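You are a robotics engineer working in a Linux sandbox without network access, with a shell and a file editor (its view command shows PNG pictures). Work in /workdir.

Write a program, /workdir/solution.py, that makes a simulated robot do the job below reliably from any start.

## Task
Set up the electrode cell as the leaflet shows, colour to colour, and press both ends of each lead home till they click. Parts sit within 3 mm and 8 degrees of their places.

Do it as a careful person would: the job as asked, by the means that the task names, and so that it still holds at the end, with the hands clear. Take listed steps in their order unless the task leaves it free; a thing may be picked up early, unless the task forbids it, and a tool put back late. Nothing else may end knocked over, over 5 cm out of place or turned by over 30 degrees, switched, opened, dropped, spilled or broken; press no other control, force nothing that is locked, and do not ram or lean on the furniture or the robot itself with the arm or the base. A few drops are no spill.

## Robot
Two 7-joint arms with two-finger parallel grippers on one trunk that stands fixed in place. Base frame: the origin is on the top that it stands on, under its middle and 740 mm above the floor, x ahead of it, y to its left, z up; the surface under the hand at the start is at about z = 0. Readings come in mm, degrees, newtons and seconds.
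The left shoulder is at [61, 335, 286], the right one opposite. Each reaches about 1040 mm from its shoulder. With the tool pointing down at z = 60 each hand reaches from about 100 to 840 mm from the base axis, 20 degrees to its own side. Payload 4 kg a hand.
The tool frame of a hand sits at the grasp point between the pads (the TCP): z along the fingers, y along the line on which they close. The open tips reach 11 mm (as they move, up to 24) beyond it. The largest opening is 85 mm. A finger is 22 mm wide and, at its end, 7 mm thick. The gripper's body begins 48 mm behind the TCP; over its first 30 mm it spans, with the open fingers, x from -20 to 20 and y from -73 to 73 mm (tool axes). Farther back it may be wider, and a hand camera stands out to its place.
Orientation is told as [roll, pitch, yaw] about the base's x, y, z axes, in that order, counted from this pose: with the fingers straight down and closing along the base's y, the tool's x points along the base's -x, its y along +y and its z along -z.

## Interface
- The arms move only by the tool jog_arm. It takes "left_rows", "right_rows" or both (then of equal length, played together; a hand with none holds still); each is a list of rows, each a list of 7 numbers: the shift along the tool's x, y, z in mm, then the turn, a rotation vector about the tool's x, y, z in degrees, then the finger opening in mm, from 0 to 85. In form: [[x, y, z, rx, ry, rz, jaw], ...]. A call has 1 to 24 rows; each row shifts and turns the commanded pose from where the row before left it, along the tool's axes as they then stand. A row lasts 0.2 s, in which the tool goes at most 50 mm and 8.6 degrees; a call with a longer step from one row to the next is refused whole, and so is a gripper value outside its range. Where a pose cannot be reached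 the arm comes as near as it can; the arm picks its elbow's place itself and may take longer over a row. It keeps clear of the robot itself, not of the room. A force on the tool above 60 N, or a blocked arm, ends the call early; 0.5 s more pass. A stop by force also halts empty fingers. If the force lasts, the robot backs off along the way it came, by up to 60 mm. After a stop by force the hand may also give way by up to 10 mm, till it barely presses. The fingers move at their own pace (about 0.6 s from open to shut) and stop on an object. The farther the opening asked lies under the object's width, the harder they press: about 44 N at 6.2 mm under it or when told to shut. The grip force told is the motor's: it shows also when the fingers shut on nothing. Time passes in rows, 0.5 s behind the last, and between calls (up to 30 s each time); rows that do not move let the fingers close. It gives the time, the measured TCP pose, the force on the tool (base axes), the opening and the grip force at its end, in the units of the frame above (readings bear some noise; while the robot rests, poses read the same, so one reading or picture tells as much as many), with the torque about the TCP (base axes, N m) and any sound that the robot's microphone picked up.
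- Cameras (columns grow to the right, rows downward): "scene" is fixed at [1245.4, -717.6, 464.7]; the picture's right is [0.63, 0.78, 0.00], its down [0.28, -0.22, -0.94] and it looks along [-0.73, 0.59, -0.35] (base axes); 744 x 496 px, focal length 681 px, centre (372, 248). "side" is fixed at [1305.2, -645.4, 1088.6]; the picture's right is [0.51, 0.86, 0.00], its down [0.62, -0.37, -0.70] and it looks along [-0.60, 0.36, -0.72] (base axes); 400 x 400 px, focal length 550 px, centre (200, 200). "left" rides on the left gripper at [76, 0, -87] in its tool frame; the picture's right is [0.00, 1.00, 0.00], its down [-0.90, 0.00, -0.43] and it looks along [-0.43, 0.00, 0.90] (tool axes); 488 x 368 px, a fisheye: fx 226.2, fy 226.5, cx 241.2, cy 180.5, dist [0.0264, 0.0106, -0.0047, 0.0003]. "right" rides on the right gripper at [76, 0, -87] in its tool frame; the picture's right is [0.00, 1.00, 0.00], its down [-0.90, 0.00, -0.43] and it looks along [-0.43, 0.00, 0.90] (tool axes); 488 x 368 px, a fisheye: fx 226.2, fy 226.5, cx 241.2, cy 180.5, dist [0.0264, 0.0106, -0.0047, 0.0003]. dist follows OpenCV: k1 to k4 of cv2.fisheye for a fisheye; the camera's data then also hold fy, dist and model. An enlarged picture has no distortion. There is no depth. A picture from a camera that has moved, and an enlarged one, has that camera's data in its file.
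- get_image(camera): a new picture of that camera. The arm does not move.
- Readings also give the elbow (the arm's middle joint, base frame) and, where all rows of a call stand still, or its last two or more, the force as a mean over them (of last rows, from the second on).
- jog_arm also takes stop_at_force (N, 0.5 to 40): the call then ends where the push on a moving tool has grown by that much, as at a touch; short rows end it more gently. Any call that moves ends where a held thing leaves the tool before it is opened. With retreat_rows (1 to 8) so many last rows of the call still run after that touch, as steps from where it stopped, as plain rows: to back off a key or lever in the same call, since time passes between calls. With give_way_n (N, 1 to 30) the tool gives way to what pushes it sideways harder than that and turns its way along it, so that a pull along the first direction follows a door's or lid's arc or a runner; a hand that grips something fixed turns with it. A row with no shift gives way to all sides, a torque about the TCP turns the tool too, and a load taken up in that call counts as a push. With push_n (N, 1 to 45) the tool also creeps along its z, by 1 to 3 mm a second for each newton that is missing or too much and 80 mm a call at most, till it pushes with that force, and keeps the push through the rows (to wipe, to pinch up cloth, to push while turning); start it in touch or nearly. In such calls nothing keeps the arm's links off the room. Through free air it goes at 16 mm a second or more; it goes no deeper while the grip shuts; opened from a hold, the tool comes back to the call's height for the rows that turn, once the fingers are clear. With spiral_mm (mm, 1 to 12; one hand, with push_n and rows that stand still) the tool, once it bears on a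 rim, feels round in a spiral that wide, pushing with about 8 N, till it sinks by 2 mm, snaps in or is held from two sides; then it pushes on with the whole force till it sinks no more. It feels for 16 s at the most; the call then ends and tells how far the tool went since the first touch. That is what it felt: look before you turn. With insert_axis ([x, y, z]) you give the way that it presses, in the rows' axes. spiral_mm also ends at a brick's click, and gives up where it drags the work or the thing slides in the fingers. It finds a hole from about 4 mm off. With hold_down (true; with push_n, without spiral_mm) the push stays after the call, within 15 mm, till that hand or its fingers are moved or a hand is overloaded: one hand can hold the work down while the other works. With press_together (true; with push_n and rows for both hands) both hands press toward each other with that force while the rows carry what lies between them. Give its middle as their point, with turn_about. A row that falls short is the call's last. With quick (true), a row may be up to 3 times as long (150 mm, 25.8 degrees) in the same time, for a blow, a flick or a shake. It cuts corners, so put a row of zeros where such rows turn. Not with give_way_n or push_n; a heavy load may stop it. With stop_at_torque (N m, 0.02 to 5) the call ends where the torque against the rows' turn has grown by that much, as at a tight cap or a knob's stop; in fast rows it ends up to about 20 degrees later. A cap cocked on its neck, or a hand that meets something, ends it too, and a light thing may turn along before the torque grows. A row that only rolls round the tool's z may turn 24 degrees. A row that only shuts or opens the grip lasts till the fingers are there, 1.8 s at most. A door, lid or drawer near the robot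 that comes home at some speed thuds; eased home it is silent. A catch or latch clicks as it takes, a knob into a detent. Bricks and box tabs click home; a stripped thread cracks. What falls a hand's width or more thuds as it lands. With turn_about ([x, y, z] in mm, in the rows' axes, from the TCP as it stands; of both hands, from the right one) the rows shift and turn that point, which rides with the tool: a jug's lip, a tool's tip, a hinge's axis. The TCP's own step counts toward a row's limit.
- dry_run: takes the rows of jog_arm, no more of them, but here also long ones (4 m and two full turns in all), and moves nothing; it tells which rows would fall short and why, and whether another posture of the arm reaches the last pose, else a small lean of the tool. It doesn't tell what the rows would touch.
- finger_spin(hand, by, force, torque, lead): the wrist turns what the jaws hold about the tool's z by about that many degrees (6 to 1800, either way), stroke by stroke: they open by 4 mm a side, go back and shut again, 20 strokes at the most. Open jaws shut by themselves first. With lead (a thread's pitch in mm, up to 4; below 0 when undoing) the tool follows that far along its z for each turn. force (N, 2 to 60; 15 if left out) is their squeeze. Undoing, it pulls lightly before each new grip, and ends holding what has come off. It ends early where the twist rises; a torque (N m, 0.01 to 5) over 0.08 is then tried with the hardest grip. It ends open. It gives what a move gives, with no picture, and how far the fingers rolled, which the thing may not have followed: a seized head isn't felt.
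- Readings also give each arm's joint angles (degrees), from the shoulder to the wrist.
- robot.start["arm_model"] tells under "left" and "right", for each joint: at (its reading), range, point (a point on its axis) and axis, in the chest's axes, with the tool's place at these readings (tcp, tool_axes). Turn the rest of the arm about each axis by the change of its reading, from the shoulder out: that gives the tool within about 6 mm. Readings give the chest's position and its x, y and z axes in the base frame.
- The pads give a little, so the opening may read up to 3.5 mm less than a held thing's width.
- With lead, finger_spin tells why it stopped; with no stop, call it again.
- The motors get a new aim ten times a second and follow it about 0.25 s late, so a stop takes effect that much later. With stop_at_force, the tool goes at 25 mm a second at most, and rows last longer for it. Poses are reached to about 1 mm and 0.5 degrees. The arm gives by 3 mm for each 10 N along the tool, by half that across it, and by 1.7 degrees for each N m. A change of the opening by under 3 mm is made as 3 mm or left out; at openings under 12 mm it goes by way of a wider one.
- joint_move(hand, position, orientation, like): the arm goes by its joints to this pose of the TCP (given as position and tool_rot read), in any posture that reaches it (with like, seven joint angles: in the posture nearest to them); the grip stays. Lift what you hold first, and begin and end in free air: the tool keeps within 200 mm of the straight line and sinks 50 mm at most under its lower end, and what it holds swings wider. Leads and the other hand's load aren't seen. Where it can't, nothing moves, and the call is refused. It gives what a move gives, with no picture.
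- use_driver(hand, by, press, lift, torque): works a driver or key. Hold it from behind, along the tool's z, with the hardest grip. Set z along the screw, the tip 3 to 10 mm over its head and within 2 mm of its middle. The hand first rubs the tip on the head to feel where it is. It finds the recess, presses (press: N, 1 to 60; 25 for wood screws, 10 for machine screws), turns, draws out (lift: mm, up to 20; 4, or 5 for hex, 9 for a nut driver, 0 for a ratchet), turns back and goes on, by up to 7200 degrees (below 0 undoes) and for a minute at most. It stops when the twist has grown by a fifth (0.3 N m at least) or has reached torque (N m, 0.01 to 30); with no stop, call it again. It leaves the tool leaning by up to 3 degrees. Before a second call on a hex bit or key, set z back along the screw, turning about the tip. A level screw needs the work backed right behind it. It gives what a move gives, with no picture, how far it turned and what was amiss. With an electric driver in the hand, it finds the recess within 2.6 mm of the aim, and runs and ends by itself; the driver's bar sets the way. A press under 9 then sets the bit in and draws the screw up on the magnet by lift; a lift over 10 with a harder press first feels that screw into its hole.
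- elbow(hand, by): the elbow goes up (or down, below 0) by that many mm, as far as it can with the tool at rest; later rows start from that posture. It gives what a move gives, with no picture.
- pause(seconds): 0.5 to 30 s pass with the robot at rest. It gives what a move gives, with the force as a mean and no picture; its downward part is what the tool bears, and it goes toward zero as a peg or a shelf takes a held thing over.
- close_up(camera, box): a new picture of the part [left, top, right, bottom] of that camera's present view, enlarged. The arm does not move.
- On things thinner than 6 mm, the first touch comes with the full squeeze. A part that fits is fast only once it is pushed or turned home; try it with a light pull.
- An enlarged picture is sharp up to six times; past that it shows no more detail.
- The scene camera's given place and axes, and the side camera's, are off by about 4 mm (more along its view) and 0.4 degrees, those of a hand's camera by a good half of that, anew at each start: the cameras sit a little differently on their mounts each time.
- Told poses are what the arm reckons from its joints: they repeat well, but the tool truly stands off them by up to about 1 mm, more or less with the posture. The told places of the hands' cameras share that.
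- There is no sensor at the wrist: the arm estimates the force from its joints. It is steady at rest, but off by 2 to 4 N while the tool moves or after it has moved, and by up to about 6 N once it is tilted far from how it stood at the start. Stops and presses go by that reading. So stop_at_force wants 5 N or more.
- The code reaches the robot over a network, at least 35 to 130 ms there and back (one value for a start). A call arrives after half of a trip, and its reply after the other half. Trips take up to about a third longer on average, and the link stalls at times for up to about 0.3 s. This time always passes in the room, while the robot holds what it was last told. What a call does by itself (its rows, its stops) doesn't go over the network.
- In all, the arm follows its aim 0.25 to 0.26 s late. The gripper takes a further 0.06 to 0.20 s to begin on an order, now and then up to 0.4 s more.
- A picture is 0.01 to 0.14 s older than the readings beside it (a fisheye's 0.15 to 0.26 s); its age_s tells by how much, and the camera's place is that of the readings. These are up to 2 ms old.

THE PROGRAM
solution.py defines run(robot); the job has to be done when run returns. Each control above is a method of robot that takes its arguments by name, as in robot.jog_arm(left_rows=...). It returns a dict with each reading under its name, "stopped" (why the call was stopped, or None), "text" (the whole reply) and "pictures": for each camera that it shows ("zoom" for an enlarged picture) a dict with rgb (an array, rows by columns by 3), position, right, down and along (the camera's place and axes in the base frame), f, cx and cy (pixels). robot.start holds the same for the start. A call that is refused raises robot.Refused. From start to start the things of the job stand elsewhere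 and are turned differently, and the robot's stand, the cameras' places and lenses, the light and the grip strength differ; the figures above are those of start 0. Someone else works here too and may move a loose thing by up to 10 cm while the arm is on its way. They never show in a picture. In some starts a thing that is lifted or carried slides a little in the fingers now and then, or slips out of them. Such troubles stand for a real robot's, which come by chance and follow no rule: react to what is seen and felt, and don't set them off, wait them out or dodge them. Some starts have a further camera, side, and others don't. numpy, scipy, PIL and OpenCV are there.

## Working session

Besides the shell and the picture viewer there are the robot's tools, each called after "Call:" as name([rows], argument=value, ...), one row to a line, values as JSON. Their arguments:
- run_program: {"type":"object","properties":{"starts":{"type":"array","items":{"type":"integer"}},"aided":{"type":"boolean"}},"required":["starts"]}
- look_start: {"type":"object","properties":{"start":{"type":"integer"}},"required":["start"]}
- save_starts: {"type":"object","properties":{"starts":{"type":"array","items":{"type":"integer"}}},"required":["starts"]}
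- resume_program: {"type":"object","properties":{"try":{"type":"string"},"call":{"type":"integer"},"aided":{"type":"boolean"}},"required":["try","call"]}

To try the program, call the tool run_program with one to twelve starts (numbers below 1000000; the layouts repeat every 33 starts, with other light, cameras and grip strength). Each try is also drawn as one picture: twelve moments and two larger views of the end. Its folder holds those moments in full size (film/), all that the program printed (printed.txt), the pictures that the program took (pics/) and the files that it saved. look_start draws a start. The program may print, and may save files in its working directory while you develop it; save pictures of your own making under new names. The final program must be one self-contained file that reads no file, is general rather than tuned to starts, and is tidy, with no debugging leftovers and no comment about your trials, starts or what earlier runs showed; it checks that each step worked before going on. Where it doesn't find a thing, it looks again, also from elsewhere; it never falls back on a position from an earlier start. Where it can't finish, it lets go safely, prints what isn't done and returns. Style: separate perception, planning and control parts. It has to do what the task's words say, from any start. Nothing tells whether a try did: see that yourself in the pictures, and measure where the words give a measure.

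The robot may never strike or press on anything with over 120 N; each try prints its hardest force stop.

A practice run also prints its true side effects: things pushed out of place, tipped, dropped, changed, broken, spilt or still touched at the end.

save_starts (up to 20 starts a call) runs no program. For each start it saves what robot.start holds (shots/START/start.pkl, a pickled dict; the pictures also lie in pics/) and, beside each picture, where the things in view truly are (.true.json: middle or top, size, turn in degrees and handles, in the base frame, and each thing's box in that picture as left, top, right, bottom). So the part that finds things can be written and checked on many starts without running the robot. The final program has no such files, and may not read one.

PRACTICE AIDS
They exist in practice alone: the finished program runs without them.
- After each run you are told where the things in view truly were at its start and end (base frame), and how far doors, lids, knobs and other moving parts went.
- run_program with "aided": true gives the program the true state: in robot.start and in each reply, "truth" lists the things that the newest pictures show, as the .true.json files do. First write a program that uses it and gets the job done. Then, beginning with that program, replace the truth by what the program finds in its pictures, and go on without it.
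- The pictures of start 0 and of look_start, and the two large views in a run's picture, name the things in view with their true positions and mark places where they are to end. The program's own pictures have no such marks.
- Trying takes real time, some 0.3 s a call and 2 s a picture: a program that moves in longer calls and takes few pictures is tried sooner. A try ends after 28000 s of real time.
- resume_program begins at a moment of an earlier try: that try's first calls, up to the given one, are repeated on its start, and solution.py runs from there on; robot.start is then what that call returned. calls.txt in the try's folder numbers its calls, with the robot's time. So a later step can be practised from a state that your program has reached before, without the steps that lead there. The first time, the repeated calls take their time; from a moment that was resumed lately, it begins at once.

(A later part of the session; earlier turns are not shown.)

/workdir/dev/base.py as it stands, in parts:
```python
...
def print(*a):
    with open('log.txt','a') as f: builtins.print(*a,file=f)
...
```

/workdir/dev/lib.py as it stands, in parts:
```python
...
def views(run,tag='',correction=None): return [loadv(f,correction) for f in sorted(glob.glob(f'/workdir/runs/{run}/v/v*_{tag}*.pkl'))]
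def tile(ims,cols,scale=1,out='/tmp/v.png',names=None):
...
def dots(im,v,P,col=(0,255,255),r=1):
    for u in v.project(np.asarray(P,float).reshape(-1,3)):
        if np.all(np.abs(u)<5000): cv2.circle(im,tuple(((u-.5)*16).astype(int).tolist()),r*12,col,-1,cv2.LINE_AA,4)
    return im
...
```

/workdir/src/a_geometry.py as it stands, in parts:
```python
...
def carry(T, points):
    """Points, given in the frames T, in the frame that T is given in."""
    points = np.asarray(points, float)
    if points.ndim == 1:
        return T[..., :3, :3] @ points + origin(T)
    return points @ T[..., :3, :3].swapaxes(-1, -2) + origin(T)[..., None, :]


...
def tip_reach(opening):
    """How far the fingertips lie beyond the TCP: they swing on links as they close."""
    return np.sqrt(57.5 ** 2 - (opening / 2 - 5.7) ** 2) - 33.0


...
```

Call:
run_program(starts=[0,2,3,7,9,11,12,14], aided=true)

```text
start 0: the program ran to its end; ended at 103 s after 84 calls; force stops 0; side effects: none; picture: runs/019_start0/film.png
truly, at the start (base frame, mm): glass cell middle [675.0, -281.0, 30.0], turned 177.0 degrees; stirring magnet middle [312.0, -171.0, 6.0], turned -155.0 degrees; cell lid middle [380.0, -289.0, 11.0], turned 134.0 degrees; green electrode middle [270.0, -76.0, 51.0], turned -32.0 degrees; red electrode middle [202.0, -34.0, 51.0], turned -32.0 degrees; blue electrode middle [304.0, -97.0, 51.0], turned -32.0 degrees; yellow gas tube middle [236.0, -55.0, 52.0], turned -32.0 degrees; green connector middle [736.0, -252.0, 9.0], turned 146.0 degrees; green plug middle [756.0, -300.0, 6.0], turned -123.0 degrees; red connector middle [509.0, -264.0, 8.0], turned 164.0 degrees; red plug middle [690.0, -210.0, 6.0], turned -94.0 degrees; blue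 connector middle [919.0, -57.0, 8.0], turned -164.0 degrees; blue plug middle [847.0, -91.0, 6.0], turned 88.0 degrees; leaflet middle [422.0, 162.0, 133.0], turned 5.0 degrees; potentiostat middle [530.0, -118.0, 56.0], turned 0.0 degrees; electrode holder middle [253.0, -65.0, 27.0], turned -32.0 degrees
truly, at the end (base frame, mm): glass cell middle [675.0, -281.0, 30.0], turned 177.0 degrees; stirring magnet middle [312.0, -171.0, 6.0], turned -155.0 degrees; cell lid middle [380.0, -289.0, 11.0], turned 134.0 degrees; green electrode middle [270.0, -76.0, 51.0], turned -32.0 degrees; red electrode middle [202.0, -34.0, 51.0], turned -32.0 degrees; blue electrode middle [304.0, -97.0, 51.0], turned -32.0 degrees; yellow gas tube middle [236.0, -55.0, 52.0], turned -32.0 degrees; green connector middle [736.0, -252.0, 9.0], turned 146.0 degrees; green plug middle [756.0, -300.0, 6.0], turned -123.0 degrees; red connector middle [509.0, -264.0, 8.0], turned 164.0 degrees; red plug middle [690.0, -210.0, 6.0], turned -94.0 degrees; blue connector middle [919.0, -57.0, 8.0], turned -164.0 degrees; blue plug middle [847.0, -91.0, 6.0], turned 88.0 degrees; blue lead middle [920.0, -124.0, 4.0]; red lead middle [636.0, -234.0, 2.0]; green lead middle [751.0, -338.0, 7.0]

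start 2: the program ran to its end; ended at 107 s after 84 calls; force stops 0; side effects: none; picture: runs/019_start2/film.png
truly, at the start (base frame, mm): glass cell middle [458.0, -265.0, 30.0], turned 97.0 degrees; stirring magnet middle [623.0, -218.0, 6.0], turned -69.0 degrees; cell lid middle [266.0, -25.0, 11.0], turned 100.0 degrees; green electrode middle [284.0, -233.0, 51.0], turned -20.0 degrees; red electrode middle [209.0, -206.0, 51.0], turned -20.0 degrees; blue electrode middle [322.0, -247.0, 51.0], turned -20.0 degrees; yellow gas tube middle [246.0, -219.0, 52.0], turned -20.0 degrees; green connector middle [575.0, -254.0, 6.0], turned -157.0 degrees; green plug middle [852.0, -320.0, 6.0], turned -109.0 degrees; red connector middle [658.0, -22.0, 8.0], turned -128.0 degrees; red plug middle [898.0, -151.0, 6.0], turned 114.0 degrees; blue connector middle [863.0, -59.0, 8.0], turned -34.0 degrees; blue plug middle [829.0, -118.0, 6.0], turned 124.0 degrees; leaflet middle [491.0, 190.0, 133.0], turned -16.0 degrees; potentiostat middle [580.0, -118.0, 56.0], turned 0.0 degrees; electrode holder middle [265.0, -226.0, 27.0], turned -20.0 degrees
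truly, at the end (base frame, mm): glass cell middle [458.0, -265.0, 30.0], turned 97.0 degrees; stirring magnet middle [623.0, -218.0, 6.0], turned -69.0 degrees; cell lid middle [266.0, -25.0, 11.0], turned 100.0 degrees; green electrode middle [284.0, -233.0, 51.0], turned -20.0 degrees; red electrode middle [209.0, -206.0, 51.0], turned -20.0 degrees; blue electrode middle [322.0, -247.0, 51.0], turned -20.0 degrees; yellow gas tube middle [246.0, -219.0, 52.0], turned -20.0 degrees; green connector middle [575.0, -254.0, 6.0], turned -157.0 degrees; green plug middle [852.0, -320.0, 6.0], turned -109.0 degrees; red connector middle [658.0, -22.0, 8.0], turned -128.0 degrees; red plug middle [898.0, -151.0, 6.0], turned 114.0 degrees; blue connector middle [863.0, -59.0, 8.0], turned -34.0 degrees; blue plug middle [829.0, -118.0, 6.0], turned 124.0 degrees; red lead middle [799.0, -98.0, 4.0]; green lead middle [730.0, -318.0, 3.0]; blue lead middle [931.0, -72.0, 3.0]

start 3: the program ran to its end; ended at 109 s after 84 calls; force stops 0; side effects: none; picture: runs/019_start3/film.png
truly, at the start (base frame, mm): glass cell middle [308.0, -344.0, 30.0], turned -109.0 degrees; stirring magnet middle [732.0, -294.0, 6.0], turned -149.0 degrees; cell lid middle [168.0, -269.0, 11.0], turned -167.0 degrees; green electrode middle [117.0, -126.0, 51.0], turned -9.0 degrees; red electrode middle [38.0, -114.0, 51.0], turned -9.0 degrees; blue electrode middle [156.0, -132.0, 51.0], turned -9.0 degrees; yellow gas tube middle [77.0, -120.0, 52.0], turned -9.0 degrees; green connector middle [817.0, -270.0, 8.0], turned -57.0 degrees; green plug middle [675.0, -358.0, 6.0], turned 68.0 degrees; red connector middle [705.0, 4.0, 8.0], turned 55.0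 degrees; red plug middle [682.0, -163.0, 6.0], turned -129.0 degrees; blue connector middle [531.0, -5.0, 8.0], turned 122.0 degrees; blue plug middle [733.0, -77.0, 6.0], turned 83.0 degrees; leaflet middle [486.0, 182.0, 133.0], turned 12.0 degrees; potentiostat middle [430.0, -118.0, 56.0], turned 0.0 degrees; blue lead middle [656.0, -51.0, 2.0]
truly, at the end (base frame, mm): glass cell middle [308.0, -344.0, 30.0], turned -109.0 degrees; stirring magnet middle [732.0, -294.0, 6.0], turned -149.0 degrees; cell lid middle [168.0, -269.0, 11.0], turned -167.0 degrees; green electrode middle [117.0, -126.0, 51.0], turned -9.0 degrees; red electrode middle [38.0, -114.0, 51.0], turned -9.0 degrees; blue electrode middle [156.0, -132.0, 51.0], turned -9.0 degrees; yellow gas tube middle [77.0, -120.0, 52.0], turned -9.0 degrees; green connector middle [817.0, -270.0, 8.0], turned -57.0 degrees; green plug middle [675.0, -358.0, 6.0], turned 68.0 degrees; red connector middle [705.0, 4.0, 8.0], turned 55.0 degrees; red plug middle [682.0, -163.0, 6.0], turned -129.0 degrees; blue connector middle [531.0, -5.0, 8.0], turned 122.0 degrees; blue plug middle [733.0, -77.0, 6.0], turned 83.0 degrees; blue lead middle [656.0, -51.0, 2.0]; red lead middle [757.0, -100.0, 5.0]; potentiostat middle [430.0, -118.0, 56.0], turned 0.0 degrees

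start 7: the program ran to its end; ended at 106 s after 84 calls; force stops 0; side effects: none; picture: runs/019_start7/film.png
truly, at the start (base frame, mm): glass cell middle [433.0, 9.0, 30.0], turned 107.0 degrees; stirring magnet middle [635.0, -223.0, 6.0], turned 139.0 degrees; cell lid middle [356.0, -307.0, 11.0], turned 31.0 degrees; green electrode middle [257.0, -155.0, 51.0], turned -10.0 degrees; red electrode middle [179.0, -141.0, 51.0], turned -10.0 degrees; blue electrode middle [297.0, -163.0, 51.0], turned -10.0 degrees; yellow gas tube middle [218.0, -148.0, 52.0], turned -10.0 degrees; green connector middle [723.0, -254.0, 7.0], turned -114.0 degrees; green plug middle [799.0, -233.0, 6.0], turned -88.0 degrees; red connector middle [720.0, -213.0, 8.0], turned 139.0 degrees; red plug middle [844.0, -197.0, 6.0], turned -134.0 degrees; blue connector middle [841.0, -381.0, 8.0], turned 128.0 degrees; blue plug middle [809.0, -48.0, 6.0], turned 113.0 degrees; leaflet middle [508.0, 207.0, 133.0], turned 14.0 degrees; potentiostat middle [530.0, -118.0, 56.0], turned 0.0 degrees; electrode holder middle [238.0, -152.0, 27.0], turned -10.0 degrees
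truly, at the end (base frame, mm): glass cell middle [433.0, 9.0, 30.0], turned 107.0 degrees; stirring magnet middle [635.0, -223.0, 6.0], turned 139.0 degrees; cell lid middle [356.0, -307.0, 11.0], turned 31.0 degrees; green electrode middle [257.0, -155.0, 51.0], turned -10.0 degrees; red electrode middle [179.0, -141.0, 51.0], turned -10.0 degrees; blue electrode middle [297.0, -163.0, 51.0], turned -10.0 degrees; yellow gas tube middle [218.0, -148.0, 52.0], turned -10.0 degrees; green connector middle [723.0, -254.0, 7.0], turned -114.0 degrees; green plug middle [799.0, -233.0, 6.0], turned -88.0 degrees; red connector middle [720.0, -213.0, 8.0], turned 139.0 degrees; red plug middle [844.0, -197.0, 6.0], turned -134.0 degrees; blue connector middle [841.0, -381.0, 8.0], turned 128.0 degrees; blue plug middle [809.0, -48.0, 6.0], turned 113.0 degrees; blue lead middle [856.0, -194.0, 5.0]; red lead middle [834.0, -212.0, 4.0]; potentiostat middle [530.0, -118.0, 56.0], turned 0.0 degrees

start 9: the program ran to its end; ended at 104 s after 84 calls; force stops 0; side effects: none; picture: runs/019_start9/film.png
truly, at the start (base frame, mm): glass cell middle [593.0, -279.0, 30.0], turned -172.0 degrees; stirring magnet middle [265.0, -306.0, 6.0], turned -68.0 degrees; cell lid middle [258.0, -11.0, 11.0], turned 36.0 degrees; green electrode middle [267.0, -200.0, 51.0], turned -8.0 degrees; red electrode middle [188.0, -189.0, 51.0], turned -8.0 degrees; blue electrode middle [306.0, -205.0, 51.0], turned -8.0 degrees; yellow gas tube middle [227.0, -194.0, 52.0], turned -8.0 degrees; green connector middle [719.0, -164.0, 7.0], turned -39.0 degrees; green plug middle [839.0, -313.0, 6.0], turned -126.0 degrees; red connector middle [625.0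, 12.0, 6.0], turned -173.0 degrees; red plug middle [818.0, -218.0, 6.0], turned 77.0 degrees; blue connector middle [746.0, -285.0, 6.0], turned -47.0 degrees; blue plug middle [820.0, -82.0, 6.0], turned 104.0 degrees; leaflet middle [633.0, 183.0, 133.0], turned -5.0 degrees; potentiostat middle [530.0, -118.0, 56.0], turned 0.0 degrees; electrode holder middle [247.0, -197.0, 27.0], turned -8.0 degrees
truly, at the end (base frame, mm): glass cell middle [593.0, -279.0, 30.0], turned -172.0 degrees; stirring magnet middle [265.0, -306.0, 6.0], turned -68.0 degrees; cell lid middle [258.0, -11.0, 11.0], turned 36.0 degrees; green electrode middle [267.0, -200.0, 51.0], turned -8.0 degrees; red electrode middle [188.0, -189.0, 51.0], turned -8.0 degrees; blue electrode middle [306.0, -205.0, 51.0], turned -8.0 degrees; yellow gas tube middle [227.0, -194.0, 52.0], turned -8.0 degrees; green connector middle [719.0, -164.0, 7.0], turned -39.0 degrees; green plug middle [839.0, -313.0, 6.0], turned -126.0 degrees; red connector middle [625.0, 12.0, 6.0], turned -173.0 degrees; red plug middle [818.0, -218.0, 6.0], turned 77.0 degrees; blue connector middle [746.0, -285.0, 6.0], turned -47.0 degrees; blue plug middle [820.0, -82.0, 6.0], turned 104.0 degrees; red lead middle [750.0, -103.0, 4.0]; blue lead middle [845.0, -184.0, 5.0]; green lead middle [853.0, -253.0, 8.0]

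start 11: the program ran to its end; ended at 101 s after 85 calls; force stops 0; side effects: none; picture: runs/019_start11/film.png
truly, at the start (base frame, mm): glass cell middle [693.0, 259.0, 30.0], turned 50.0 degrees; stirring magnet middle [373.0, 182.0, 6.0], turned -122.0 degrees; cell lid middle [789.0, 291.0, 11.0], turned -13.0 degrees; green electrode middle [821.0, 127.0, 51.0], turned -178.0 degrees; red electrode middle [901.0, 130.0, 51.0], turned -178.0 degrees; blue electrode middle [781.0, 126.0, 51.0], turned -178.0 degrees; yellow gas tube middle [861.0, 129.0, 52.0], turned -178.0 degrees; green connector middle [349.0, 326.0, 7.0], turned -10.0 degrees; green plug middle [333.0, 359.0, 6.0], turned 74.0 degrees; red connector middle [618.0, 227.0, 7.0], turned -170.0 degrees; red plug middle [270.0, 199.0, 6.0], turned -95.0 degrees; blue connector middle [357.0, 50.0, 7.0], turned -144.0 degrees; blue plug middle [257.0, -2.0, 6.0], turned -104.0 degrees; leaflet middle [688.0, -142.0, 133.0], turned -179.0 degrees; potentiostat middle [570.0, 118.0, 56.0], turned 180.0 degrees; red lead middle [420.0, 218.0, 2.0]
truly, at the end (base frame, mm): glass cell middle [693.0, 259.0, 30.0], turned 50.0 degrees; stirring magnet middle [373.0, 182.0, 6.0], turned -122.0 degrees; cell lid middle [789.0, 291.0, 11.0], turned -13.0 degrees; green electrode middle [821.0, 127.0, 51.0], turned -178.0 degrees; red electrode middle [901.0, 130.0, 51.0], turned -178.0 degrees; blue electrode middle [781.0, 126.0, 51.0], turned -178.0 degrees; yellow gas tube middle [861.0, 129.0, 52.0], turned -178.0 degrees; green connector middle [349.0, 326.0, 7.0], turned -10.0 degrees; green plug middle [333.0, 359.0, 6.0], turned 74.0 degrees; red connector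 middle [618.0, 227.0, 7.0], turned -170.0 degrees; red plug middle [270.0, 199.0, 6.0], turned -95.0 degrees; blue connector middle [357.0, 50.0, 7.0], turned -144.0 degrees; blue plug middle [257.0, -2.0, 6.0], turned -104.0 degrees; blue lead middle [213.0, 42.0, 3.0]; red lead middle [420.0, 218.0, 2.0]; green lead middle [324.0, 291.0, 5.0]

start 12: the program ran to its end; ended at 99 s after 84 calls; force stops 0; side effects: none; picture: runs/019_start12/film.png
truly, at the start (base frame, mm): glass cell middle [194.0, -335.0, 30.0], turned -162.0 degrees; stirring magnet middle [673.0, -262.0, 6.0], turned 145.0 degrees; cell lid middle [368.0, -252.0, 11.0], turned -138.0 degrees; green electrode middle [286.0, -105.0, 51.0], turned -20.0 degrees; red electrode middle [211.0, -78.0, 51.0], turned -20.0 degrees; blue electrode middle [324.0, -119.0, 51.0], turned -20.0 degrees; yellow gas tube middle [249.0, -91.0, 52.0], turned -20.0 degrees; green connector middle [598.0, -283.0, 8.0], turned 94.0 degrees; green plug middle [817.0, -333.0, 6.0], turned -95.0 degrees; red connector middle [517.0, -275.0, 7.0], turned 57.0 degrees; red plug middle [849.0, -195.0, 6.0], turned -160.0 degrees; blue connector middle [733.0, -298.0, 8.0], turned 34.0 degrees; blue plug middle [702.0, -14.0, 6.0], turned 111.0 degrees; leaflet middle [485.0, 191.0, 133.0], turned -6.0 degrees; potentiostat middle [530.0, -118.0, 56.0], turned 0.0 degrees; electrode holder middle [268.0, -98.0, 27.0], turned -20.0 degrees
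truly, at the end (base frame, mm): glass cell middle [194.0, -335.0, 30.0], turned -162.0 degrees; stirring magnet middle [673.0, -262.0, 6.0], turned 145.0 degrees; cell lid middle [368.0, -252.0, 11.0], turned -138.0 degrees; green electrode middle [286.0, -105.0, 51.0], turned -20.0 degrees; red electrode middle [211.0, -78.0, 51.0], turned -20.0 degrees; blue electrode middle [324.0, -119.0, 51.0], turned -20.0 degrees; yellow gas tube middle [249.0, -91.0, 52.0], turned -20.0 degrees; green connector middle [598.0, -283.0, 8.0], turned 94.0 degrees; green plug middle [817.0, -333.0, 6.0], turned -95.0 degrees; red connector middle [517.0, -275.0, 7.0], turned 57.0 degrees; red plug middle [849.0, -195.0, 6.0], turned -160.0 degrees; blue connector middle [733.0, -298.0, 8.0], turned 34.0 degrees; blue plug middle [702.0, -14.0, 6.0], turned 111.0 degrees; potentiostat middle [530.0, -118.0, 56.0], turned 0.0 degrees; blue lead middle [787.0, -131.0, 3.0]; red lead middle [708.0, -236.0, 3.0]

start 14: the program ran to its end; ended at 106 s after 84 calls; force stops 0; side effects: none; picture: runs/019_start14/film.png
truly, at the start (base frame, mm): glass cell middle [704.0, -337.0, 30.0], turned 33.0 degrees; stirring magnet middle [513.0, -227.0, 6.0], turned 172.0 degrees; cell lid middle [494.0, -336.0, 11.0], turned 175.0 degrees; green electrode middle [308.0, -240.0, 51.0], turned 6.0 degrees; red electrode middle [229.0, -248.0, 51.0], turned 6.0 degrees; blue electrode middle [348.0, -235.0, 51.0], turned 6.0 degrees; yellow gas tube middle [268.0, -244.0, 52.0], turned 6.0 degrees; green connector middle [594.0, -4.0, 8.0], turned 70.0 degrees; green plug middle [744.0, -241.0, 6.0], turned -89.0 degrees; red connector middle [830.0, -13.0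, 7.0], turned 152.0 degrees; red plug middle [840.0, -179.0, 6.0], turned 103.0 degrees; blue connector middle [744.0, -38.0, 8.0], turned 108.0 degrees; blue plug middle [844.0, 6.0, 6.0], turned 126.0 degrees; leaflet middle [461.0, 164.0, 133.0], turned 4.0 degrees; potentiostat middle [530.0, -118.0, 56.0], turned 0.0 degrees; electrode holder middle [288.0, -242.0, 27.0], turned 6.0 degrees
truly, at the end (base frame, mm): glass cell middle [704.0, -337.0, 30.0], turned 33.0 degrees; stirring magnet middle [513.0, -227.0, 6.0], turned 172.0 degrees; cell lid middle [494.0, -336.0, 11.0], turned 175.0 degrees; green electrode middle [308.0, -240.0, 51.0], turned 6.0 degrees; red electrode middle [229.0, -248.0, 51.0], turned 6.0 degrees; blue electrode middle [348.0, -235.0, 51.0], turned 6.0 degrees; yellow gas tube middle [268.0, -244.0, 52.0], turned 6.0 degrees; green connector middle [594.0, -4.0, 8.0], turned 70.0 degrees; green plug middle [744.0, -241.0, 6.0], turned -89.0 degrees; red connector middle [830.0, -13.0, 7.0], turned 152.0 degrees; red plug middle [840.0, -179.0, 6.0], turned 103.0 degrees; blue connector middle [744.0, -38.0, 8.0], turned 108.0 degrees; blue plug middle [844.0, 6.0, 6.0], turned 126.0 degrees; red lead middle [821.0, -80.0, 6.0]; blue lead middle [862.0, -30.0, 3.0]; green lead middle [718.0, -101.0, 3.0]
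```

```bash
cd /workdir; grep -v '^  #' runs/019_*/log.txt | grep -v cpu; grep -h "reach\|stopped" runs/019_*/log.txt | cut -c1-300; grep -c joint runs/019_*/log.txt | tr '\n' ' '
```

```text
runs/019_start0/log.txt:0 runs/019_start11/log.txt:0 runs/019_start12/log.txt:1 runs/019_start14/log.txt:0 runs/019_start2/log.txt:0 runs/019_start3/log.txt:0 runs/019_start7/log.txt:0 runs/019_start9/log.txt:0 
```

```bash
cd /workdir; cat > /tmp/t3.py <<'EOF'
exec(open('/workdir/dev/lib.py').read().split("if __name__")[0])
ims=[]
for s in (0,2,3,11):
    v=views(f'019_start{s}','pads')[0]; im=(255*(v.rgb/255.)**.6).astype(np.uint8); w=v.opening; t=tip_reach(w)
    P=[(11,sg*(w/2+y),z) for sg in(-1,1) for y in(0,7) for z in np.linspace(t-37.5,t-4,6)]
    ims.append(dots(im,v,carry(v.tool,np.array(P)))); print(w,v.focal,v.centre)
tile(ims,4)
EOF
python3 /tmp/t3.py
```

```text
26.4 [882.9 882.9] [244.8  37.4]
25.7 [882.9 882.9] [244.8  37.4]
26.5 [882.9 882.9] [244.8  37.4]
26.9 [882.9 882.9] [244.8  37.4]
```

View /tmp/v.png

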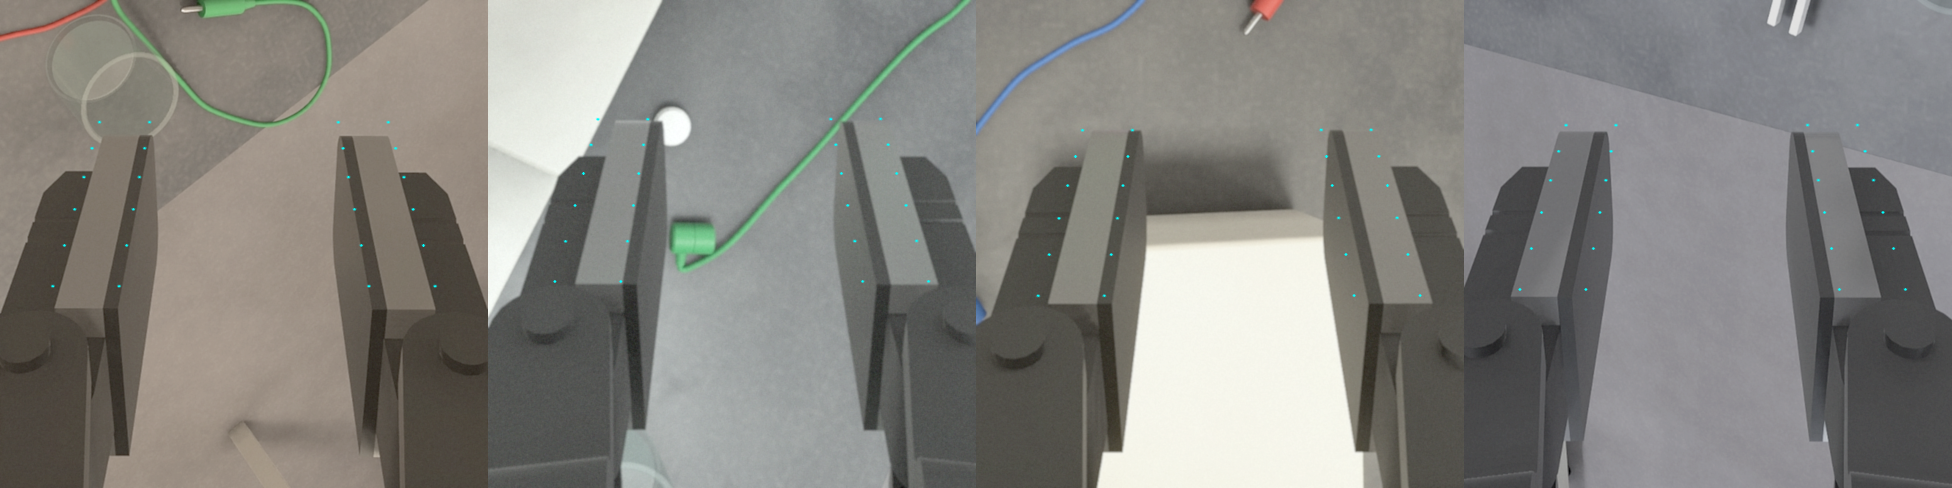

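```bash
cd /workdir; ls; ls src dev runs; wc -l src/* dev/*; cat src/a_geometry.py src/b_view.py
```

```text
dev
pics
runs
shots
solution.py
src
start0
dev:
base.py
dbg.py
e1.py
e10.py
e2.py
e3.py
e4.py
e5.py
e6.py
e7.py
e8.py
e9.py
grid.py
kin.py
lib.py
mk.sh
s1.py
sheet.py
tab.py

runs:
002_start0
003_start0
004_start0
005_start0
006_start0
007_start0
007_start33
008_start0
008_start33
009_start0
010_start0
011_start0
012_start0
013_start0
014_start0
015_start0
016_start0
016_start8
017_start8
018_start0
018_start1
018_start10
018_start11
018_start12
018_start14
018_start17
018_start2
018_start3
018_start5
018_start7
018_start9
019_start0
019_start11
019_start12
019_start14
019_start2
019_start3
019_start7
019_start9

src:
a_geometry.py
b_view.py
d_motion.py
f_hand.py
  130 src/a_geometry.py
   28 src/b_view.py
  253 src/d_motion.py
  130 src/f_hand.py
   69 dev/base.py
   31 dev/dbg.py
   21 dev/e1.py
   25 dev/e10.py
   24 dev/e2.py
   20 dev/e3.py
   30 dev/e4.py
   14 dev/e5.py
   35 dev/e6.py
   26 dev/e7.py
   26 dev/e8.py
   24 dev/e9.py
   29 dev/grid.py
   32 dev/kin.py
   27 dev/lib.py
    2 dev/mk.sh
   45 dev/s1.py
   14 dev/sheet.py
   12 dev/tab.py
 1047 total
"""Set up the electrode cell as its leaflet shows.

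The glass goes into the ring, the magnet into the glass, the lid on top with its fork round the
rod, the gas tube and the electrodes into the holes of their colours, the connectors onto the
electrodes and the plugs into their sockets.

The file has five parts: geometry, perception, planning, control and the job itself.
Lengths are in mm, angles in degrees (joint angles in radians), poses are 4 x 4 matrices.
"""
import itertools

import cv2
import numpy as np
from scipy import ndimage
from scipy.spatial.transform import Rotation

# ======================================================================================
# Geometry
# ======================================================================================

X, Y, Z = np.eye(3)


class Trouble(Exception):
    """A step didn't work out; it may be tried again."""


def norm(v):
    return np.linalg.norm(v, axis=-1)


def dot(a, b):
    return (a * b).sum(-1, keepdims=True)


def unit(v):
    v = np.asarray(v, float)
    return v / np.maximum(norm(v), 1e-9)[..., None]


def angle(a, b):
    return np.degrees(np.arccos(np.clip(dot(unit(a), unit(b))[..., 0], -1, 1)))


def heading(degrees, elevation=0.0):
    a, e = np.broadcast_arrays(np.radians(degrees), np.radians(elevation))
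    return np.stack([np.cos(a) * np.cos(e), np.sin(a) * np.cos(e), np.sin(e)], -1)


def grid(*values):
    """All combinations of the values, as one flat array for each."""
    return [g.ravel() for g in np.meshgrid(*[np.asarray(v, float) for v in values], indexing="ij")]


def turn(axis, degrees):
    """Rotation matrices about a unit axis."""
    k = np.cross(np.eye(3), np.asarray(axis, float)[..., None, :])
    a = np.radians(degrees)[..., None, None]
    return np.eye(3) + np.sin(a) * k + (1 - np.cos(a)) * (k @ k)


def rotvec(R):
    return Rotation.from_matrix(R.reshape(-1, 3, 3)).as_rotvec(degrees=True).reshape(R.shape[:-1])


def frame(z, x):
    """The rotation with this z axis and an x axis as near as can be to the given one."""
    z = unit(z)
    x = unit(x - z * dot(np.asarray(x, float), z))
    return np.stack(np.broadcast_arrays(x, np.cross(z, x), z), -1)


def pose(p=(0, 0, 0), R=np.eye(3)):
    p = np.asarray(p, float)
    T = np.zeros(np.broadcast_shapes(p.shape[:-1], R.shape[:-2]) + (4, 4))
    T[..., :3, :3], T[..., :3, 3], T[..., 3, 3] = R, p, 1
    return T


def spin(axis, degrees):
    return pose(R=turn(axis, degrees))


def origin(T):
    return T[..., :3, 3]


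def axis(T, i):
    return T[..., :3, i]


def shifted(T, by):
    return pose(origin(T) + by, T[..., :3, :3])


def invert(T):
    R = T[..., :3, :3].swapaxes(-1, -2)
    return pose(-(R @ T[..., :3, 3:])[..., 0], R)


def carry(T, points):
    """Points, given in the frames T, in the frame that T is given in."""
    points = np.asarray(points, float)
    if points.ndim == 1:
        return T[..., :3, :3] @ points + origin(T)
    return points @ T[..., :3, :3].swapaxes(-1, -2) + origin(T)[..., None, :]


def gap(A, B):
    """Distance and angle between two poses."""
    D = invert(A) @ B
    return norm(origin(D)), norm(rotvec(D[..., :3, :3]))


def straight(A, B, step=45.0, twist=7.5):
    """Poses on the straight way from A (left out) to B."""
    distance, degrees = gap(A, B)
    count = int(max(1, np.ceil(distance / step), np.ceil(degrees / twist)))
    s = np.arange(1, count + 1) / count
    v = rotvec(A[:3, :3].T @ B[:3, :3])
    return pose(origin(A) + s[:, None] * (origin(B) - origin(A)), A[:3, :3] @ turn(unit(v), s * degrees))


def tip_reach(opening):
    """How far the fingertips lie beyond the TCP: they swing on links as they close."""
    return np.sqrt(57.5 ** 2 - (opening / 2 - 5.7) ** 2) - 33.0


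# The hand camera in the tool frame; its axes are the picture's right, its down and the view.
CAMERA = pose([76, 0, -87], frame([-0.431, 0, 0.902], Y))


# ======================================================================================
# Perception
# ======================================================================================

class View:
    """A picture with its camera."""

    def __init__(self, picture, correction=np.eye(4), tool=None, opening=None):
        self.rgb, self.tool, self.opening = picture["rgb"], tool, opening
        self.camera = pose(picture["position"], frame(picture["along"], picture["right"])) @ correction
        self.eye = origin(self.camera)
        self.focal = np.array([picture["f"], picture.get("fy", picture["f"])])
        self.centre = np.array([picture["cx"], picture["cy"]])
        self.dist = picture.get("dist") if picture.get("model") == "fisheye" else None

    def project(self, points):
        return project((points - self.eye) @ self.camera[:3, :3], self.focal, self.centre, self.dist)


def project(v, focal, centre, dist):
    """Pixel places of points in a camera's frame."""
    if dist is None:
        return centre + focal * v[..., :2] / np.maximum(v[..., 2:], 1e-3)
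    r = np.maximum(np.hypot(v[..., :1], v[..., 1:2]), 1e-9)
    t = np.arctan2(r, v[..., 2:])
    return centre + focal * v[..., :2] / r * t * np.polyval([*dist[::-1], 1], t * t)
```

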